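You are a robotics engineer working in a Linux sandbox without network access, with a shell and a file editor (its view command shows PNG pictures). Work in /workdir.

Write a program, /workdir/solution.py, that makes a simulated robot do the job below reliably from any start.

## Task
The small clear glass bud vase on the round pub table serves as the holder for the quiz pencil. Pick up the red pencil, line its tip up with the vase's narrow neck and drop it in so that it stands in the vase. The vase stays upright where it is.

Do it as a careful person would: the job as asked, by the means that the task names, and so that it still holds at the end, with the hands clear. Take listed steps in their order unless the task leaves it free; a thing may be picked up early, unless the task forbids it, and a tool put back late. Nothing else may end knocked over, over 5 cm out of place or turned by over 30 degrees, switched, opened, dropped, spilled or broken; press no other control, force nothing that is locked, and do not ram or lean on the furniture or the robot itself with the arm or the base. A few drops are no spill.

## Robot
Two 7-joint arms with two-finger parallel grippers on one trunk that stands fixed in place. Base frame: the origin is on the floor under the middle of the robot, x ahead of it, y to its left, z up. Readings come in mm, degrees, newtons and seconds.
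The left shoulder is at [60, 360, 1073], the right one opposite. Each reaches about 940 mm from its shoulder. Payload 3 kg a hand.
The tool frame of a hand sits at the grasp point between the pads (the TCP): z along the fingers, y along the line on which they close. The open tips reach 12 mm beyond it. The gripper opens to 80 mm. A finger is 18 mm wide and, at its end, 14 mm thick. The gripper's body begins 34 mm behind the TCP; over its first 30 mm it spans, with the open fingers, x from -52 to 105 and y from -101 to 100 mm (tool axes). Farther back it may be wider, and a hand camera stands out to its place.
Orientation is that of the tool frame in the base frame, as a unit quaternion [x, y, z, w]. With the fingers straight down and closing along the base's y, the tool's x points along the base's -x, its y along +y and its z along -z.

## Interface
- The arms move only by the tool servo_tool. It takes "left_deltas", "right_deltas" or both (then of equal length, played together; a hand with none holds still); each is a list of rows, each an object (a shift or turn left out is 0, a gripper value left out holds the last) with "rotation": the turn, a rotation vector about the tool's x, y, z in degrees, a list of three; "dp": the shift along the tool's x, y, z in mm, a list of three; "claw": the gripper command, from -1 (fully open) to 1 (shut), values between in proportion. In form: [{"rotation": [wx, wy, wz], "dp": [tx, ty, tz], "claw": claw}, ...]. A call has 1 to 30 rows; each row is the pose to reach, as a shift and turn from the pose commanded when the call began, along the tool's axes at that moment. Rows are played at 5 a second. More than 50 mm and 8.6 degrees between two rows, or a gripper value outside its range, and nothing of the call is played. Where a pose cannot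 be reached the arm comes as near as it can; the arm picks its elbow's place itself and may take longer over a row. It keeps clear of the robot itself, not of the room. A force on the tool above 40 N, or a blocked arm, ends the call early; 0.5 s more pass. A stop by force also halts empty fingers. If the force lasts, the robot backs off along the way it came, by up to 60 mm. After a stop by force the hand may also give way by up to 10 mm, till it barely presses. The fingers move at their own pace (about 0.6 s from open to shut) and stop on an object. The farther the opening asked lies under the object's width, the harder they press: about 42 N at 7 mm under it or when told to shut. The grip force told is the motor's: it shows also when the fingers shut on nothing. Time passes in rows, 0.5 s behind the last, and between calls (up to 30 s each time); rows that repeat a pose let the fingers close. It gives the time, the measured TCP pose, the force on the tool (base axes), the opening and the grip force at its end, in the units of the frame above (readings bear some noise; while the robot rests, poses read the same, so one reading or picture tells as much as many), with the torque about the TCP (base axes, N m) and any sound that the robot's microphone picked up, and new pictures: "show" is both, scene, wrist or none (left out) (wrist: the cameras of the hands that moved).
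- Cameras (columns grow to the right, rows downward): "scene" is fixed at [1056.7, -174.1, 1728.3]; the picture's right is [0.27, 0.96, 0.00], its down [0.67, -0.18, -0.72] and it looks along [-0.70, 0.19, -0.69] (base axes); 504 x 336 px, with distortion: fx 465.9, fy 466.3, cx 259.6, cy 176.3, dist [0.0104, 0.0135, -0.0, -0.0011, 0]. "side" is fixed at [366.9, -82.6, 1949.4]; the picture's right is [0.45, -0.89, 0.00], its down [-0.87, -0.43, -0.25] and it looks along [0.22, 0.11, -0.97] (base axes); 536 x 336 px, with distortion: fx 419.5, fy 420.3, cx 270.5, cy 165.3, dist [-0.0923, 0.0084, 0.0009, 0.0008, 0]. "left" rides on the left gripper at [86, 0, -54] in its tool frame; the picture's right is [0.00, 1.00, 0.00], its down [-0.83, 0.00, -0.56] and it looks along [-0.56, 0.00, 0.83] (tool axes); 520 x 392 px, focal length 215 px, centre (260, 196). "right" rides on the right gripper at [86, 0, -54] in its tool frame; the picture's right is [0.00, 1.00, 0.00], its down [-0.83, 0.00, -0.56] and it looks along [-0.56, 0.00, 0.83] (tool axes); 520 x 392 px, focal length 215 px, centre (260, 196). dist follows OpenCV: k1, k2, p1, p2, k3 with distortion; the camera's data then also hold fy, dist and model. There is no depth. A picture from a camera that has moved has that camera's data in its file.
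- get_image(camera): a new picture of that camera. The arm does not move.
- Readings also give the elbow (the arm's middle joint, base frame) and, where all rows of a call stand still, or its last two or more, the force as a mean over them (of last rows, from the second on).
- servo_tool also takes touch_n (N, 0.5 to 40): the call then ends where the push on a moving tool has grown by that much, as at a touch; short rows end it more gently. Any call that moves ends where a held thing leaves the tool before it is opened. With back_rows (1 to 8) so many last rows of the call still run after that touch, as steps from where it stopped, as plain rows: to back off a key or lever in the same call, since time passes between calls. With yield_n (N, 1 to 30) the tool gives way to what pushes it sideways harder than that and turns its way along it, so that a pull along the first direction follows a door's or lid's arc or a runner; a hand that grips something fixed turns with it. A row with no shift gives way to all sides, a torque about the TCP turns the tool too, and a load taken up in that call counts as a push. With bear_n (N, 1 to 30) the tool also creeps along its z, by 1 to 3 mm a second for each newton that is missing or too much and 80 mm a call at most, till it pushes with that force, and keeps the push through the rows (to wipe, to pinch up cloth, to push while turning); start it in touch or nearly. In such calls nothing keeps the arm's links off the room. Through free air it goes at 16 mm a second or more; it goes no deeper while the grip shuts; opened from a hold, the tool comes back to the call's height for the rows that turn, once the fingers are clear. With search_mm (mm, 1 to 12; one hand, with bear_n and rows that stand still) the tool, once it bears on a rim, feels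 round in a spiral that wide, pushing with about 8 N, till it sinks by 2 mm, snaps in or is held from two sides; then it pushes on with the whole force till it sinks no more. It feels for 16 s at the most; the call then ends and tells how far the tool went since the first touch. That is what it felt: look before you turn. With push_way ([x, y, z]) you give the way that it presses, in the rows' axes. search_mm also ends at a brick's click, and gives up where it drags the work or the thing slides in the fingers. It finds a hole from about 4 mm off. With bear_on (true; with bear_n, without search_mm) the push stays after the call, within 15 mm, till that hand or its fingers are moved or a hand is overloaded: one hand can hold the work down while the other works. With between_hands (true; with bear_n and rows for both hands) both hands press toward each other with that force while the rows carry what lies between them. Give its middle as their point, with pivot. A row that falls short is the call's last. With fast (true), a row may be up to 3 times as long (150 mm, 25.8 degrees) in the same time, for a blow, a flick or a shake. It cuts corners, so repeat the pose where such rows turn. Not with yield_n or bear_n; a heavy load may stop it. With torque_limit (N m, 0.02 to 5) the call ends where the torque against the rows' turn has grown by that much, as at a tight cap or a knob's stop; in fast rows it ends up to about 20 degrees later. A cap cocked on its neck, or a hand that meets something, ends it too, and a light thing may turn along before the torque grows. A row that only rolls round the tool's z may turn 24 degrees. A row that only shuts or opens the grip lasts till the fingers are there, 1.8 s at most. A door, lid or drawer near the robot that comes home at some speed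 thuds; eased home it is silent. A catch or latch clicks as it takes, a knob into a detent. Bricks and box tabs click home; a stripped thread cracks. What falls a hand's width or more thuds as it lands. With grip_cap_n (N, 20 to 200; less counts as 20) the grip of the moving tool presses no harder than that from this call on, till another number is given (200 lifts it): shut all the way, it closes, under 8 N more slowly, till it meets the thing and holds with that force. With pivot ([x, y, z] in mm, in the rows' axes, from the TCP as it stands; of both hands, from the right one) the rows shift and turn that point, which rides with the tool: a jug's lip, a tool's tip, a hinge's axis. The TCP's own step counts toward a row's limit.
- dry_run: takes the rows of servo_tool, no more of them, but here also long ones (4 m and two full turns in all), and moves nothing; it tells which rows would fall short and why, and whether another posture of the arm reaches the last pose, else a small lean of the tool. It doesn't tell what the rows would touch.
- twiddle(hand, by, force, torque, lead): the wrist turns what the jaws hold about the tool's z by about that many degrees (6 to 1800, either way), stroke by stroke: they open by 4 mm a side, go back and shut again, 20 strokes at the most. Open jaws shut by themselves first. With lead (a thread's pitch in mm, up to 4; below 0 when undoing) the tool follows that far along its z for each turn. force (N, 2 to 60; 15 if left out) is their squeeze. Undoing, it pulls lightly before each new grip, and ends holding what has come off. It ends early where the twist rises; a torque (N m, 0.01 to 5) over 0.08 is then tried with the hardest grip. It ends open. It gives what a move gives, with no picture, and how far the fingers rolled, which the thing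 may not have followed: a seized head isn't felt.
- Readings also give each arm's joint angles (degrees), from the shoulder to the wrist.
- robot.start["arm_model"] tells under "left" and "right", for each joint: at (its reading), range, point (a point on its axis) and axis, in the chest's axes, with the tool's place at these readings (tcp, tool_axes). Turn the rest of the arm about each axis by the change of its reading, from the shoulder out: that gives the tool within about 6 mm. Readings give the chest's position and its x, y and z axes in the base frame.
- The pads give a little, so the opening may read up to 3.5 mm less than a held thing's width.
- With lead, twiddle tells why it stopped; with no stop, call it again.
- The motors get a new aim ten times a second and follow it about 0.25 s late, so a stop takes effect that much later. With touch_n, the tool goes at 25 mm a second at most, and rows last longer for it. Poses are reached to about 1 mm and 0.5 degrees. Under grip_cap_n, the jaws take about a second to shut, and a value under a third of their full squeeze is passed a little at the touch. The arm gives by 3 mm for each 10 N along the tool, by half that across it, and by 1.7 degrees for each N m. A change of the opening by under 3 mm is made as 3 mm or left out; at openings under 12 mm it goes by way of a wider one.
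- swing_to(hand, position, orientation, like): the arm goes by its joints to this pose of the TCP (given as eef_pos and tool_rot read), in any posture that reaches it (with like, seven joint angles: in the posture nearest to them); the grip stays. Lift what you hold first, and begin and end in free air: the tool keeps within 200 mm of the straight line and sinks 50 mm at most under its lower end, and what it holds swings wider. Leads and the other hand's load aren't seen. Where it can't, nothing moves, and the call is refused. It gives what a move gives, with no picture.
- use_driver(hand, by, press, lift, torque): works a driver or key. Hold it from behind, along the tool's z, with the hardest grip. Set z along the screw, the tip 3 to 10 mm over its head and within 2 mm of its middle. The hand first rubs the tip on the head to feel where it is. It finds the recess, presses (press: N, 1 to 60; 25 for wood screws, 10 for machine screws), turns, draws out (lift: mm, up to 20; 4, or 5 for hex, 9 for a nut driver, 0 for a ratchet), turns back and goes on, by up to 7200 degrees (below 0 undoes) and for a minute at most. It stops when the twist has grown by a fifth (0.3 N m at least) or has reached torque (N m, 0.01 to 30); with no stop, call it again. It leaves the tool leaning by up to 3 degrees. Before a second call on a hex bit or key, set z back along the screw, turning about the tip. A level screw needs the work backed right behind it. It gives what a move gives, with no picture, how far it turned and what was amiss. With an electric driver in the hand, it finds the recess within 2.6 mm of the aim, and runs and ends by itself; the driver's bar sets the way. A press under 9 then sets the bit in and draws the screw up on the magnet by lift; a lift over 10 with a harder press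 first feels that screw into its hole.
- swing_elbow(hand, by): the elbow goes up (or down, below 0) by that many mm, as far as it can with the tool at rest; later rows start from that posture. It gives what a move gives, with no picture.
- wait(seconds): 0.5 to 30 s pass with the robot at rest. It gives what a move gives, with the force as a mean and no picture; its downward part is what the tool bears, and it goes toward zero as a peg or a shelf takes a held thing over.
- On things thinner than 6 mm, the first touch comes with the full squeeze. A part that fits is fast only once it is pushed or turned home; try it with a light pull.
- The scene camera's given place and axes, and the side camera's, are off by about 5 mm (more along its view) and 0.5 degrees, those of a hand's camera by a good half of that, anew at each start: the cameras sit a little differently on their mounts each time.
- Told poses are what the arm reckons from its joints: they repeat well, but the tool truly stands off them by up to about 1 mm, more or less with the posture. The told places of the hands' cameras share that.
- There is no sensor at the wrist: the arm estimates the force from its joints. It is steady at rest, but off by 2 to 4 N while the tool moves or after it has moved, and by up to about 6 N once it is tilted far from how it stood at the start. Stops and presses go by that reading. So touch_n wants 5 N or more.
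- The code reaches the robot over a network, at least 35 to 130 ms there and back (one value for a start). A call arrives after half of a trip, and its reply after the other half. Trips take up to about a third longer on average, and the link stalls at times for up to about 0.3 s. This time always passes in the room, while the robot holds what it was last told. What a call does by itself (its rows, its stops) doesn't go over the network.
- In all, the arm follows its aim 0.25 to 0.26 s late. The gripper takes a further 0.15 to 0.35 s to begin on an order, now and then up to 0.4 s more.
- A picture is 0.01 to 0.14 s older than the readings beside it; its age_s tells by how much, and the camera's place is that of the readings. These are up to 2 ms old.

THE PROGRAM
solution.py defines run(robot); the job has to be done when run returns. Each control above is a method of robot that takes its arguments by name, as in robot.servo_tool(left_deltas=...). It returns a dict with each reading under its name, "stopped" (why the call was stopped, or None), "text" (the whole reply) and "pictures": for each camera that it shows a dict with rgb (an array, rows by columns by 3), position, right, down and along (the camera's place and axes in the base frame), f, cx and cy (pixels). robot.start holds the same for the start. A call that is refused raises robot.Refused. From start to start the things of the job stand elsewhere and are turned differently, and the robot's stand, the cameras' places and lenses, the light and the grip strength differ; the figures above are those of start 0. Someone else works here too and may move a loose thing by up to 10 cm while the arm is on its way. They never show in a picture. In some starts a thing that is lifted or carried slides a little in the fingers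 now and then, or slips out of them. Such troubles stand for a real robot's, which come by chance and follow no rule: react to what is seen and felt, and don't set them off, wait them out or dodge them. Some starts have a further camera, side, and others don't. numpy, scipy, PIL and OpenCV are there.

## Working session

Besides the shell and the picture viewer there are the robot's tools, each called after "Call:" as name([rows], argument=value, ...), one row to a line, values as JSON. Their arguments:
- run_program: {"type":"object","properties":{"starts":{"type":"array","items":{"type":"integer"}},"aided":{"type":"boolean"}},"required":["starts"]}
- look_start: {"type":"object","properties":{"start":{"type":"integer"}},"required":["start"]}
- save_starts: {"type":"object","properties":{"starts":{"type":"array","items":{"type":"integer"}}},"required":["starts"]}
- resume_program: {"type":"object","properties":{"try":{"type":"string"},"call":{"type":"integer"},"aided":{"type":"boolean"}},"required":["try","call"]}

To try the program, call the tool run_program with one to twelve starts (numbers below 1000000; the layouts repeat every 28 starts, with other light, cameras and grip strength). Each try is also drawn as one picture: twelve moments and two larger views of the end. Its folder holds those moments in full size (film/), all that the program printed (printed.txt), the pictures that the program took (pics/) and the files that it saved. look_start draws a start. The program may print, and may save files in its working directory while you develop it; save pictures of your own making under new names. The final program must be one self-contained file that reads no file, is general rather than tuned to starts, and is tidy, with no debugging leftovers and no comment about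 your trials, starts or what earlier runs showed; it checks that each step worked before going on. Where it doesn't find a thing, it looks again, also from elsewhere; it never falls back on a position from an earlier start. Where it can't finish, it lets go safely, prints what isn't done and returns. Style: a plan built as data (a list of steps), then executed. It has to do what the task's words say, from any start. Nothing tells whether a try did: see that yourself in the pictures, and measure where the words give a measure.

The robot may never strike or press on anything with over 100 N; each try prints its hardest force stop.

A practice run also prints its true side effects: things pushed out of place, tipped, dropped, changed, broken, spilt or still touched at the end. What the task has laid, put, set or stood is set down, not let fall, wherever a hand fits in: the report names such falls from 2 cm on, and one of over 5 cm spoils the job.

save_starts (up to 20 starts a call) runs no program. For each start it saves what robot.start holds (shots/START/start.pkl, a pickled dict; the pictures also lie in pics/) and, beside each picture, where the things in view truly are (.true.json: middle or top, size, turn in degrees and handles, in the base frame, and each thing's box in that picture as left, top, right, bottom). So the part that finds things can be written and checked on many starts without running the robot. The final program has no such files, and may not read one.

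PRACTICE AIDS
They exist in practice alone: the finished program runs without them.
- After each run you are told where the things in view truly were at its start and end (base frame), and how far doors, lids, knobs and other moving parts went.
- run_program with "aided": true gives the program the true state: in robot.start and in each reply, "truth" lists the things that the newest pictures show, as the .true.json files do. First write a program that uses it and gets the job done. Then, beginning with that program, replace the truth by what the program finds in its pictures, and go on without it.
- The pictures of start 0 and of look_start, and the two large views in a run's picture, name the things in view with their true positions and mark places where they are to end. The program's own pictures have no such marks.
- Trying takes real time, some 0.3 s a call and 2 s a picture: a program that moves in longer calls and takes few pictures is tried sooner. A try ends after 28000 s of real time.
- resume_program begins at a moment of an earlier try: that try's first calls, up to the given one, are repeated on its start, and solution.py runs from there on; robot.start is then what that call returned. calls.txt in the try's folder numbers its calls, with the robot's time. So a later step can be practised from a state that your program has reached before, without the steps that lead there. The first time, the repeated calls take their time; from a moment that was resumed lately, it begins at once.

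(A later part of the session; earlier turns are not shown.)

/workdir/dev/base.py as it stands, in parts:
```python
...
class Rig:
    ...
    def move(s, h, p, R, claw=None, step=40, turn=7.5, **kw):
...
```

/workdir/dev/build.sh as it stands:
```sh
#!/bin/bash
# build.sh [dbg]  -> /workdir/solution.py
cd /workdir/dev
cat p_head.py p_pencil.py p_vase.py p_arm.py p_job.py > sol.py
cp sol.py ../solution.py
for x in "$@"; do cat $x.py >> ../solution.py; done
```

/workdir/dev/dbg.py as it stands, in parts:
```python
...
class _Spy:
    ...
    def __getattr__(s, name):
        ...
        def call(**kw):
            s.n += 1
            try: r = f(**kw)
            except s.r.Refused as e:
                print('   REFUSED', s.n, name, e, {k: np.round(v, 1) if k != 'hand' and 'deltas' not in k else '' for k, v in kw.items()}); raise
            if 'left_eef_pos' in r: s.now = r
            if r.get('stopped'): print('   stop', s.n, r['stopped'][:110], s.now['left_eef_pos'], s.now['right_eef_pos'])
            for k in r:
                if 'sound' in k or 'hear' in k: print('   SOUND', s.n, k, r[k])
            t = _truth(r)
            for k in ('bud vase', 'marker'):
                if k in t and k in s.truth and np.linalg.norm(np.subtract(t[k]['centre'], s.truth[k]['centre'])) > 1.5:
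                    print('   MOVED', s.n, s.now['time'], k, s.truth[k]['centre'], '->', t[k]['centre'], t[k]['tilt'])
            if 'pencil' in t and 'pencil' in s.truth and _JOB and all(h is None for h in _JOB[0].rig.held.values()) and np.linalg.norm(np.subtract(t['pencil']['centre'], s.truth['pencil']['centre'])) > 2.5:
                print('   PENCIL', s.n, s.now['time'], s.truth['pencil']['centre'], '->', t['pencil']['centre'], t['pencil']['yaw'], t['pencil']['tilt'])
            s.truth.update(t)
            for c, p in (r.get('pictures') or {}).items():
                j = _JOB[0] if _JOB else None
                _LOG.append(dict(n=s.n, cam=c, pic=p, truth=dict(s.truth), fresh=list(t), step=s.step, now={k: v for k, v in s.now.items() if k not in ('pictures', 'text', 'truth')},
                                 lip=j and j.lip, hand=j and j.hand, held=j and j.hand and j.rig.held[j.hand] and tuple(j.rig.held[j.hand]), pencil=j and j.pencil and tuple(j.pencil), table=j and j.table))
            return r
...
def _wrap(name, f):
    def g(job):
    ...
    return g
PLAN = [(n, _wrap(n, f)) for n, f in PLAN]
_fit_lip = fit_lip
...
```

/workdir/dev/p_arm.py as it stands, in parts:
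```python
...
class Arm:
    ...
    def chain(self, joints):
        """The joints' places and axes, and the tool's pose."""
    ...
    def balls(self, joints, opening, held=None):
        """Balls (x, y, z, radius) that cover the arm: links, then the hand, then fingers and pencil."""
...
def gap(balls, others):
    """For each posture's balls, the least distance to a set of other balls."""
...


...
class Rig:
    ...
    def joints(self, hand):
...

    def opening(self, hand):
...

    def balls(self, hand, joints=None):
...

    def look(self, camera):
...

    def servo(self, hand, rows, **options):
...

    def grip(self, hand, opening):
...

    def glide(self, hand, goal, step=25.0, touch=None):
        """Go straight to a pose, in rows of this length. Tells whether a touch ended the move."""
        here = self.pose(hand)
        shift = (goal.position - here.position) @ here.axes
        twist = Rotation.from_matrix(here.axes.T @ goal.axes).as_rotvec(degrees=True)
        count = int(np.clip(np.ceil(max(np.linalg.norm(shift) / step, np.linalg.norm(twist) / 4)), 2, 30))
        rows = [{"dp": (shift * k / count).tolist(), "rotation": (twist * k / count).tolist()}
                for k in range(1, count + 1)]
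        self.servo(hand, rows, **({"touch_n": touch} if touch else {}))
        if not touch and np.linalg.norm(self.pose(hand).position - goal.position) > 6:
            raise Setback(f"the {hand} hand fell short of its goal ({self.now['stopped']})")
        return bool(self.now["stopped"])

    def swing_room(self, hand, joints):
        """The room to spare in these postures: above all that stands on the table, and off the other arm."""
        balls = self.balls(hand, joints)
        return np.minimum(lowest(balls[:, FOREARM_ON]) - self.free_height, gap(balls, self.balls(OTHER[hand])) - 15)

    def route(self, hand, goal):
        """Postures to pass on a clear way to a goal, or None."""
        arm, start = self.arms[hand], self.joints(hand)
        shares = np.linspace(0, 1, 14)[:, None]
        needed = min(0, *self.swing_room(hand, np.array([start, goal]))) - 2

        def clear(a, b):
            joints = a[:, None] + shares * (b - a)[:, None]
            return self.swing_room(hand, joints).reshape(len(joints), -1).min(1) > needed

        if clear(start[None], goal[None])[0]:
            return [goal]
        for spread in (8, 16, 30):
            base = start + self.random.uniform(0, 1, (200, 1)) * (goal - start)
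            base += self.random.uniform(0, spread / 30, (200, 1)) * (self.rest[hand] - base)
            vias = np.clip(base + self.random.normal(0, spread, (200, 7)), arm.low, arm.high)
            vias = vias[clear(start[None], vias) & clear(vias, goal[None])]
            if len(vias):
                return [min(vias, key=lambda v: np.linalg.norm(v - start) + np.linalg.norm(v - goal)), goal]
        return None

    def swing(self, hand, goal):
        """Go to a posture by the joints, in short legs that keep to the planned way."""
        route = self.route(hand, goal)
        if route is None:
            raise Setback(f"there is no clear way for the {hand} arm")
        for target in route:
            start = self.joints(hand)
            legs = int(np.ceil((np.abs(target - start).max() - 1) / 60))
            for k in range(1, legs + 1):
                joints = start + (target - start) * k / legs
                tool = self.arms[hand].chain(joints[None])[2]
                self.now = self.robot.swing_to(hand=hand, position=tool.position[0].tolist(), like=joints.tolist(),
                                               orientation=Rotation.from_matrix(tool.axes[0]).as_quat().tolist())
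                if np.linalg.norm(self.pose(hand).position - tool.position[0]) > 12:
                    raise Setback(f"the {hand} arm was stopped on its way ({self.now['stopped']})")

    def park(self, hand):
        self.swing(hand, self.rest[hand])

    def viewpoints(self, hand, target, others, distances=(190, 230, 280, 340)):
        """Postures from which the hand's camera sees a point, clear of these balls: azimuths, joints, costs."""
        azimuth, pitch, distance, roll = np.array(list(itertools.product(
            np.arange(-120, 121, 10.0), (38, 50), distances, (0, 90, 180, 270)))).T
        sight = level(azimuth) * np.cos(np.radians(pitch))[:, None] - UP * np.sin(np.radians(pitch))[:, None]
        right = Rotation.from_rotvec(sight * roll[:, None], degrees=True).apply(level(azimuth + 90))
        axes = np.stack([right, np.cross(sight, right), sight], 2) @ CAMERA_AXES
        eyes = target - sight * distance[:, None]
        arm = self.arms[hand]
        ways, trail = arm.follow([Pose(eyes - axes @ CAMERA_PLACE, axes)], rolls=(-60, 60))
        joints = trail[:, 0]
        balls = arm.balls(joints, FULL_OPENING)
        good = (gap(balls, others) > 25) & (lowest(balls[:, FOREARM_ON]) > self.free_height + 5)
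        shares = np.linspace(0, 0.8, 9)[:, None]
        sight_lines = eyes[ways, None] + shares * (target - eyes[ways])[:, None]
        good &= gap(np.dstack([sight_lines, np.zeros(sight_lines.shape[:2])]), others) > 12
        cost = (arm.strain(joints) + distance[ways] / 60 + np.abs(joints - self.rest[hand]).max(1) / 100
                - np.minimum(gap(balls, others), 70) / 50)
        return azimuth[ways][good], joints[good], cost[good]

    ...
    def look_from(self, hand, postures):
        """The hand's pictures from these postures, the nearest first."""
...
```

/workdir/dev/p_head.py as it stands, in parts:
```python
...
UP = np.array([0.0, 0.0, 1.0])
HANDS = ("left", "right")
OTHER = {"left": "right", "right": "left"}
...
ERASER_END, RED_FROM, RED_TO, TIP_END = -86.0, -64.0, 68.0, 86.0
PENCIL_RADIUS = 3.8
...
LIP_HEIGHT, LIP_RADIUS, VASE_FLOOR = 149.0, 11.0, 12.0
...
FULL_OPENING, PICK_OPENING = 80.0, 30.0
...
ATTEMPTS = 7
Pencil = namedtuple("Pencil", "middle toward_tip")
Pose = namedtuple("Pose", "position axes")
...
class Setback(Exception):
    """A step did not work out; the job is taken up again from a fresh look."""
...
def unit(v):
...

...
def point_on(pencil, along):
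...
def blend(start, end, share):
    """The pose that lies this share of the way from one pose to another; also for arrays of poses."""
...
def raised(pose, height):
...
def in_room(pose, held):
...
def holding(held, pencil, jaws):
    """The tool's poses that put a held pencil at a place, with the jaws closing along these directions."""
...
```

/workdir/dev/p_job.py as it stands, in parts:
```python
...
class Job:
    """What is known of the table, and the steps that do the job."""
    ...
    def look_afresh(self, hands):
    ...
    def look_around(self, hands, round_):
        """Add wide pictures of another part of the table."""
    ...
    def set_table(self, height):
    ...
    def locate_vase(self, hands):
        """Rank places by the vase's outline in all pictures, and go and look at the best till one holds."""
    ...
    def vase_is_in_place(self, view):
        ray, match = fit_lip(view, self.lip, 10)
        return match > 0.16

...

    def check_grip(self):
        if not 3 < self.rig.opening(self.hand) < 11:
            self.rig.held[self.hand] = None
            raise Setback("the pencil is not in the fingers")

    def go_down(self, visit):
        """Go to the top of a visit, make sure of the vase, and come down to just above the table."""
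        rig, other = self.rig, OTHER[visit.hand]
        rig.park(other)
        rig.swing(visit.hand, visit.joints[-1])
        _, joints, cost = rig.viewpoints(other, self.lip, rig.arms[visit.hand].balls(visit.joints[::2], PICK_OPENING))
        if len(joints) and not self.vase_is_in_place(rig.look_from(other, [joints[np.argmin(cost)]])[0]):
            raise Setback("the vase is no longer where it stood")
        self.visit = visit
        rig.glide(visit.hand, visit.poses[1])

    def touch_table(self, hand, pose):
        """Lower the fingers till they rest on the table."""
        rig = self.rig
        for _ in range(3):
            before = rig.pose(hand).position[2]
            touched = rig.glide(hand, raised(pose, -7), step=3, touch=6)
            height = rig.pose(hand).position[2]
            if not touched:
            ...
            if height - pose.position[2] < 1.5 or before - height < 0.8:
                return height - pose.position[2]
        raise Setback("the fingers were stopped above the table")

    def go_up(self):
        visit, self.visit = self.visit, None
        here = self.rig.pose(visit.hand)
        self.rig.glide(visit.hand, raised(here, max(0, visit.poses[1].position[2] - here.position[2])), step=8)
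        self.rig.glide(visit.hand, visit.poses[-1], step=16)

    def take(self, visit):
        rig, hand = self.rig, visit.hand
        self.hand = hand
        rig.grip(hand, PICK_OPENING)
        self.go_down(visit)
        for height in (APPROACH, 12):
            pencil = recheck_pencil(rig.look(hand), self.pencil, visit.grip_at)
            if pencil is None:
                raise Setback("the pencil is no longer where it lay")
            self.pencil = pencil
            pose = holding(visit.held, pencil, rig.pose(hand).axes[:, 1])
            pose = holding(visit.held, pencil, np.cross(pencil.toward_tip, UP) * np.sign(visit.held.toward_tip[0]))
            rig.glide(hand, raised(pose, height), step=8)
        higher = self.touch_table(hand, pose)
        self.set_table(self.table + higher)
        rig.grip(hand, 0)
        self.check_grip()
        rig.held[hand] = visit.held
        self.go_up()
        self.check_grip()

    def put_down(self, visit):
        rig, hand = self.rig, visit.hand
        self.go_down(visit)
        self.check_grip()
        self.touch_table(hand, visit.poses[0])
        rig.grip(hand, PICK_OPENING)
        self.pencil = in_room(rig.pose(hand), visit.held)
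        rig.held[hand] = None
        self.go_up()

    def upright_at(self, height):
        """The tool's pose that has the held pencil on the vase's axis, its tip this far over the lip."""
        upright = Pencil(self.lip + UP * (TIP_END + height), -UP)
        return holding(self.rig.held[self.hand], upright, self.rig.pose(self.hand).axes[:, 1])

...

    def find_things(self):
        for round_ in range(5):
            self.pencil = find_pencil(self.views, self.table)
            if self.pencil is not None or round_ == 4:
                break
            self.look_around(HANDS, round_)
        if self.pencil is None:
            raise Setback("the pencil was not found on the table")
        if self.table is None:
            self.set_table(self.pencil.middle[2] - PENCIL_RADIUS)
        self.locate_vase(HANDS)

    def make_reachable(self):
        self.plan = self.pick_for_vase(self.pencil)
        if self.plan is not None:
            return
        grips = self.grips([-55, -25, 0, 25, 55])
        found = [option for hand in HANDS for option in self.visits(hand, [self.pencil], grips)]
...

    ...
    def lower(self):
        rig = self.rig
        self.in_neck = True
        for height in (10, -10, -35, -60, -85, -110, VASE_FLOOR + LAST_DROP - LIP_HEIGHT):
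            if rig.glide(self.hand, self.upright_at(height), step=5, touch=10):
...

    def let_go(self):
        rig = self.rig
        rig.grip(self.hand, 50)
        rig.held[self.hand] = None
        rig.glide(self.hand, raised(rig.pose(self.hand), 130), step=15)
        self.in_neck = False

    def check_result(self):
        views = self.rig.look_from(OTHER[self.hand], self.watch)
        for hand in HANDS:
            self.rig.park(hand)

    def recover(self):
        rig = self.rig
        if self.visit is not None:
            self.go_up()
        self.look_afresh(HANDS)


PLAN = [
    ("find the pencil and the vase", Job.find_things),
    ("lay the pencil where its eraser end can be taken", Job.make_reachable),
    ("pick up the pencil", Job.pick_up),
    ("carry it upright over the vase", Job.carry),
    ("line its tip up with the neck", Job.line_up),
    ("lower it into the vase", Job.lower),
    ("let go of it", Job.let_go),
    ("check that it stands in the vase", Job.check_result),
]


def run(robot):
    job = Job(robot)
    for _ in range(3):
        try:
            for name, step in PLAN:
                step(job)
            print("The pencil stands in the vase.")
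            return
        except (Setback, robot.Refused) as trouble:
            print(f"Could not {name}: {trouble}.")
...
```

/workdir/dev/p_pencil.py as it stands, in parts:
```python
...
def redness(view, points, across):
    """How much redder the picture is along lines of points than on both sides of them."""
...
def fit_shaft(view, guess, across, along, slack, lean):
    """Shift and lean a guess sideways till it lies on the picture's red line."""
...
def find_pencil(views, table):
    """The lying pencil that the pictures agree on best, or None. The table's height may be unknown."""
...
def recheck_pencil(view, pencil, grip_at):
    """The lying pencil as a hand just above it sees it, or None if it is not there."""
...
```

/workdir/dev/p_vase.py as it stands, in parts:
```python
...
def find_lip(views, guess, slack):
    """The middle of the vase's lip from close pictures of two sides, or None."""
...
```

Call:
resume_program(try="005_start1", call=29, aided=true)

```text
start 1: the program ran to its end; ended at 52 s after 27 calls; force stops 0; side effects: pencil is still touched; picture: runs/007_start1/film.png
truly, at the start (base frame, mm): pencil middle [584.0, -49.0, 1070.0], turned 162.0 degrees; bud vase top [782.0, 76.0, 1078.0], turned -97.0 degrees; bud vase middle [782.0, 76.0, 1141.0], turned -97.0 degrees; marker middle [792.0, -198.0, 1075.0], turned -135.0 degrees
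truly, at the end (base frame, mm): pencil middle [786.0, 75.0, 1331.0], turned -89.0 degrees; bud vase top [782.0, 76.0, 1078.0], turned -96.0 degrees; bud vase middle [782.0, 76.0, 1141.0], turned -96.0 degrees; marker middle [796.0, -194.0, 1074.0], turned -135.0 degrees
 15. -12.  19. 103. -51.  59. -42.] [ 589.  103. 1390.] every row is in reach
37 [ 11. -19.  15. 116.  19.  23.  98.] [ 587.   81. 1390.] every row is in reach
39 [ 6. -1.  7. 91. 40. 56. 68.] [ 675.  136. 1381.] every row is in reach
39 [  7. -10.   8. 108.  53.  40.  50.] [ 648.  141. 1353.] every row is in reach
40 [ 2. 17.  5. 70. 47. 77. 49.] [ 730.  154. 1343.] every row is in reach
42 [  7. -12.  10. 115. -18.  18. -91.] [ 660.  162. 1353.] left hand would fall short: row 1 (row 1: joint 7 at its end (1 is at the shoulder); short by 31.0 mm and 51.0 degrees; another posture of the arm reaches the last pose)
43 [12. 11. 13. 56. -4. 95.  3.] [ 627.  133. 1422.] every row is in reach
44 [ 2. 33.  5. 49. 47. 88. 46.] [ 764.  146. 1312.] every row is in reach
49 [   7.    0.    7.  102.   48.   30. -171.] [ 727.  174. 1322.] left hand would fall short: row 1 (row 1: joint 7 at its end (1 is at the shoulder); short by 13.0 mm and 52.0 degrees; another posture of the arm reaches the last pose)
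51 [  8. -20.  13. 115.  41.  32.  71.] [ 591.  116. 1390.] every row is in reach
52 [ 11.  -9.  13.  95. -28.  52. -84.] [ 638.  146. 1427.] left hand would fall short: row 1 (row 1: joint 7 at its end (1 is at the shoulder); short by 72.0 mm and 75.0 degrees; another posture of the arm reaches the last pose)
54 [ 3.  4.  5. 83. 45. 68. 58.] [ 687.  154. 1381.] every row is in reach
55 [ 12. -18.  14. 111. -43.  43. -55.] [ 597.  137. 1390.] every row is in reach
57 [  4.  -6.   5. 102.  57.  54.  40.] [ 661.  164. 1353.] every row is in reach
58 [  7. -10.   9. 112.  79.  24.  97.] [ 670.  172. 1355.] every row is in reach
59 [ 1. 21.  4. 72. 58. 76. 28.] [ 754.  155. 1298.] every row is in reach
61 [-1. 34.  4. 52. 57. 90. 28.] [ 768.  160. 1298.] every row is in reach
63 [   5.    1.    7.   91.   25.   42. -157.] [ 725.  186. 1381.] left hand would fall short: row 1 (row 1: joint 7 at its end (1 is at the shoulder); short by 34.0 mm and 53.0 degrees; another posture of the arm reaches the last pose)
64 [ 2.  7.  4. 89. 58. 65. 32.] [ 713.  164. 1322.] every row is in reach
65 [   5.    5.    5.   94.   54.   42. -182.] [ 745.  183. 1322.] left hand would fall short: row 1 (row 1: joint 7 at its end (1 is at the shoulder); short by 14.0 mm and 46.0 degrees; another posture of the arm reaches the last pose)
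66 [  6. -18.   8. 111.  51.  44.  54.] [ 601.  149. 1390.] every row is in reach
dict_keys(['stopped', 'text', 'every row is in reach', 'truth', 'pictures'])
```

```bash
cd /workdir; head -9 runs/007_start1/printed.txt; cat runs/005_start1/calls.txt | sed -n 25,32p;  grep -n "REFUSED" -B3 -A2 runs/004_start0/printed.txt | head
```

```text
[ 4.6 12.6  3.  85.1 58.6 62.9 31.1] [18.9 31.6 16.2 58.3 79.  27.5 92.8] [ 740.5  148.7 1297.6] [ 781.4   67.7 1394. ]
111 [-4. 38.  3. 50. 73. 93. 92.] [ 786.  194. 1317.] every row is in reach
27 [  9.  -5.  12. 109.  46.  25.  61.] [ 678.  116. 1322.] every row is in reach
27 [ 3. 21.  5. 68. 47. 74. 48.] [ 752.  142. 1312.] every row is in reach
30 [  15.  -11.    2.  123.  -25.   -6. -156.] [ 644.  127. 1355.] every row is in reach
34 [   6.    6.    7.   96.   55.   38. -183.] [ 745.  151. 1298.] left hand would fall short: row 1 (row 1: joint 7 at its end (1 is at the shoulder); short by 2.0 mm and 49.0 degrees; another posture of the arm reaches the last pose)
35 [   3.   27.    5.   60.   45.   74. -196.] [ 782.  149. 1312.] left hand would fall short: row 1 (row 1: joint 7 at its end (1 is at the shoulder); short by 13.0 mm and 36.0 degrees; another posture of the arm reaches the last pose)
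37 [ 15. -12.  19. 103. -51.  59. -42.] [ 589.  103. 1390.] every row is in reach
37 [ 11. -19.  15. 116.  19.  23.  98.] [ 587.   81. 1390.] every row is in reach
25 42.5 s swing_to
26 44.6 s swing_to
27 46.7 s swing_to
28 49.0 s swing_to
29 49.1 s get_image
30 51.3 s swing_to
31 54.0 s swing_to
32 56.4 s swing_to
```

View /workdir/runs/007_start1/film.png

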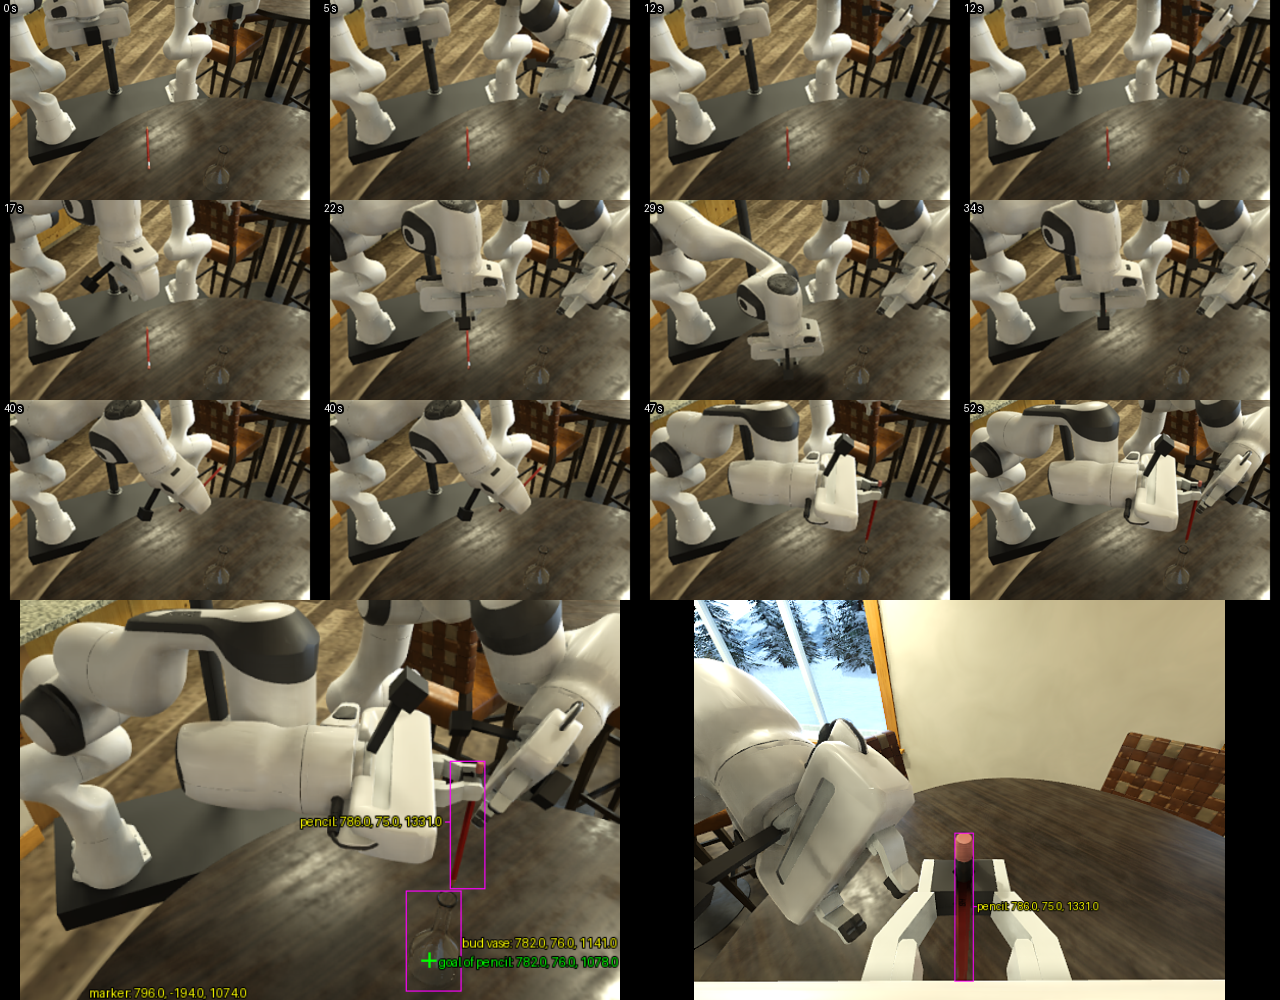

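```bash
cd /workdir/dev; python3 - <<'E'
import re
s=open('p_arm.py').read()
old=s[s.index("    def glide(self"):s.index("    def swing_room")]
new='''    def play(self, hand, poses, **options):
        """Lead the tool through these poses, one a row."""
        here = self.pose(hand)
        self.servo(hand, [{"dp": ((pose.position - here.position) @ here.axes).tolist(),
                           "rotation": Rotation.from_matrix(here.axes.T @ pose.axes).as_rotvec(degrees=True).tolist()}
                          for pose in poses], **options)

    def check_arrival(self, hand, goal, tolerance):
        if np.linalg.norm(self.pose(hand).position - goal.position) > tolerance:
            raise Setback(f"the {hand} hand did not reach its goal ({self.now['stopped']})")

    def glide(self, hand, goal, step=25.0, touch=None):
        """Go straight to a pose, in rows of this length. Tells whether a touch ended the move."""
        here = self.pose(hand)
        twist = Rotation.from_matrix(here.axes.T @ goal.axes).magnitude()
        count = max(np.linalg.norm(goal.position - here.position) / step, np.degrees(twist) / 4)
        shares = np.linspace(0, 1, int(np.clip(np.ceil(count), 2, 30)) + 1)[1:]
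        self.play(hand, [blend(here, goal, share) for share in shares], **({"touch_n": touch} if touch else {}))
        if touch and self.now["stopped"]:
            return True
        self.check_arrival(hand, goal, 6)
        return False

'''
s=s.replace(old,new)
old=s[s.index("        for target in route:"):s.index("    def park(")]
new='''        for target in route:
            start = self.joints(hand)
            legs = int(np.ceil((np.abs(target - start).max() - 1) / 60))
            for k in range(1, legs + 1):
                self.swing_leg(hand, start + (target - start) * k / legs)

    def swing_leg(self, hand, joints):
        """One leg of a swing; where the robot declines to swing, the tool is led along the same way."""
        tools = self.arms[hand].chain(np.linspace(self.joints(hand), joints, 21)[1:])[2]
        way = [Pose(*pose) for pose in zip(*tools)]
        try:
            self.now = self.robot.swing_to(hand=hand, position=way[-1].position.tolist(), like=joints.tolist(),
                                           orientation=Rotation.from_matrix(way[-1].axes).as_quat().tolist())
        except self.robot.Refused:
            self.play(hand, way)
        self.check_arrival(hand, way[-1], 12)

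'''
s=s.replace(old,new)
s=s.replace("gap(balls, self.balls(OTHER[hand])) - 15)","gap(balls, self.balls(OTHER[hand])) - 35)")
s=s.replace("good = (gap(balls, others) > 25)","good = (gap(balls, others) > 45)").replace("np.minimum(gap(balls, others), 70) / 50","np.minimum(gap(balls, others), 90) / 50")
s=s.replace("needed = min(0, *self.swing_room(hand, np.array([start, goal]))) - 2","needed = min(0, *self.swing_room(hand, np.array([start, goal]))) - 3")
open('p_arm.py','w').write(s)

s=open('p_job.py').read()
old=s[s.index("    def check_grip(self)"):s.index("    def go_down(")]
new='''    def holds_pencil(self):
        return self.hand is not None and 3 < self.rig.opening(self.hand) < 11

    def check_grip(self):
        if not self.holds_pencil():
            raise Setback("the pencil is not in the fingers")

    def release(self, opening):
        self.rig.grip(self.hand, opening)
        self.rig.held[self.hand] = None

'''
s=s.replace(old,new)
old=s[s.index("    def go_up(self)"):s.index("    def upright_at(")]
new='''    def go_up(self):
        rig, visit = self.rig, self.visit
        here = rig.pose(visit.hand)
        below = visit.poses[1].position[2] - here.position[2]
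        if below > 3:
            rig.glide(visit.hand, raised(here, below), step=8)
        rig.glide(visit.hand, visit.poses[-1], step=16)
        self.visit = None

    def take(self, visit):
        rig, hand = self.rig, visit.hand
        self.hand = hand
        rig.grip(hand, PICK_OPENING)
        self.go_down(visit)
        rig.glide(hand, raised(self.aim_at_pencil(visit), 14), step=5, touch=10)
        self.touch_table(hand, self.aim_at_pencil(visit))
        rig.grip(hand, 0)
        self.check_grip()
        rig.held[hand] = visit.held
        self.go_up()
        self.check_grip()

    def aim_at_pencil(self, visit):
        """The tool's pose round the pencil, by a new picture from just above it."""
        pencil = recheck_pencil(self.rig.look(visit.hand), self.pencil, visit.grip_at)
        if pencil is None:
            raise Setback("the pencil is no longer where it lay")
        self.pencil = pencil
        return holding(visit.held, pencil, np.cross(pencil.toward_tip, UP) * np.sign(visit.held.toward_tip[0]))

    def put_down(self, visit):
        rig, hand = self.rig, visit.hand
        self.go_down(visit)
        self.check_grip()
        self.touch_table(hand, visit.poses[0])
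        self.pencil = in_room(rig.pose(hand), visit.held)
        self.release(PICK_OPENING)
        self.go_up()

'''
s=s.replace(old,new)
s=s.replace("                return height - pose.position[2]\n","                self.set_table(self.table + height - pose.position[2])\n                return\n")
old=s[s.index("    def find_things(self)"):s.index("    def make_reachable(")]
new='''    def find_things(self):
        for round_ in range(5):
            self.pencil = find_pencil(self.views, self.table)
            if self.pencil is not None or round_ == 4:
                break
            self.look_around(HANDS, round_)
        if self.pencil is None:
            raise Setback("the pencil was not found on the table")
        first_look = self.table is None
        if first_look:
            self.set_table(self.pencil.middle[2] - PENCIL_RADIUS)
        self.locate_vase(HANDS)
        if first_look:
            self.set_table(self.lip[2] - LIP_HEIGHT)
        self.pencil = find_pencil(self.views, self.table) or self.pencil

'''
s=s.replace(old,new)
old=s[s.index("    def let_go(self)"):]
new='''    def let_go(self):
        self.release(50)
        self.leave_neck()

    def leave_neck(self):
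        here = self.rig.pose(self.hand)
        self.rig.glide(self.hand, raised(here, self.hover_height - here.position[2]), step=12)
        self.in_neck = False

    def stands_in_vase(self):
        views = self.rig.look_from(OTHER[self.hand], self.watch)
        return find_lip(views, self.lip, 8) is not None and all(shows_standing(view, self.lip) for view in views)

    def check_result(self):
        if not self.stands_in_vase():
            raise Setback("the pencil is not seen standing in the vase")

    def clear_hands(self):
        for hand in HANDS:
            self.rig.park(hand)

    def recover(self):
        """Get clear of table and vase after a setback; gives the steps that are left to do."""
        rig = self.rig
        if self.hand is not None and not self.holds_pencil():
            self.release(PICK_OPENING)
        if self.visit is not None:
            self.go_up()
        if self.in_neck:
            self.leave_neck()
        if self.holds_pencil():
            self.look_afresh([OTHER[self.hand]])
            self.locate_vase([OTHER[self.hand]])
            return INSERT + FINISH
        if self.watch is not None and self.stands_in_vase():
            return FINISH[1:]
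        self.watch = None
        self.look_afresh(HANDS)
        return PLAN


FETCH = [
    ("find the pencil and the vase", Job.find_things),
    ("lay the pencil where its eraser end can be taken", Job.make_reachable),
    ("pick up the pencil", Job.pick_up),
]
INSERT = [
    ("carry it upright over the vase", Job.carry),
    ("line its tip up with the neck", Job.line_up),
    ("lower it into the vase", Job.lower),
    ("let go of it", Job.let_go),
]
FINISH = [
    ("check that it stands in the vase", Job.check_result),
    ("take the hands away", Job.clear_hands),
]
PLAN = FETCH + INSERT + FINISH


def run(robot):
    job, steps = Job(robot), PLAN
    for attempt in range(ATTEMPTS):
        name = "get clear"
        try:
            if attempt:
                steps = job.recover()
            for name, step in steps:
                step(job)
            print("The pencil stands in the vase.")
            return
        except (Setback, robot.Refused) as trouble:
            print(f"Could not {name}: {trouble}.")
'''
s=s.replace(old,new)
s=s.replace("        self.in_neck = True\n","        self.in_neck, self.hover_height = True, rig.pose(self.hand).position[2]\n")
open('p_job.py','w').write(s)

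s=open('p_pencil.py').read()
s+='''
def shows_standing(view, lip):
    """Whether the picture shows the pencil down in the vase's neck."""
    guess = Pencil(lip + UP * (VASE_FLOOR + TIP_END - LIP_HEIGHT), -UP)
    across = unit(np.cross(UP, lip - view.eye))
    along = np.arange(RED_FROM, 20, 2.0)
    line = fit_shaft(view, guess, across, along, 10, 8)
    return redness(view, point_on(line, along), across) > 0.12

'''
open('p_pencil.py','w').write(s)
s=open('p_vase.py').read().replace("> 0.16","> 0.14"); open('p_vase.py','w').write(s)
s=open('p_job.py').read().replace("match > 0.16","match > 0.14"); open('p_job.py','w').write(s)
s=open('dbg.py').read()
s=s.replace("PLAN = [(n, _wrap(n, f)) for n, f in PLAN]","for _l in (FETCH, INSERT, FINISH): _l[:] = [(n, _wrap(n, f)) for n, f in _l]\nPLAN = FETCH + INSERT + FINISH")
s=s.replace("if r.get('stopped'): print(","if r.get('stopped') and 'as much as was asked' not in r['stopped']: print(")
s=s.replace("for k in ('bud vase', 'marker'):","for k in ('bud vase',):")
open('dbg.py','w').write(s)
E
./build.sh dbg; cat > rep.sh <<'E'
#!/bin/bash
# rep.sh runprefix : compact report
for d in $(ls -d /workdir/runs/$1_* | sort -V); do echo "== $d"; grep -v "lip match\|make_reach\|let_go\|clear_hands\|check_result\| carry " $d/printed.txt | cut -c1-${2:-200}; done
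E
chmod +x rep.sh
```

```text
(no output)
```

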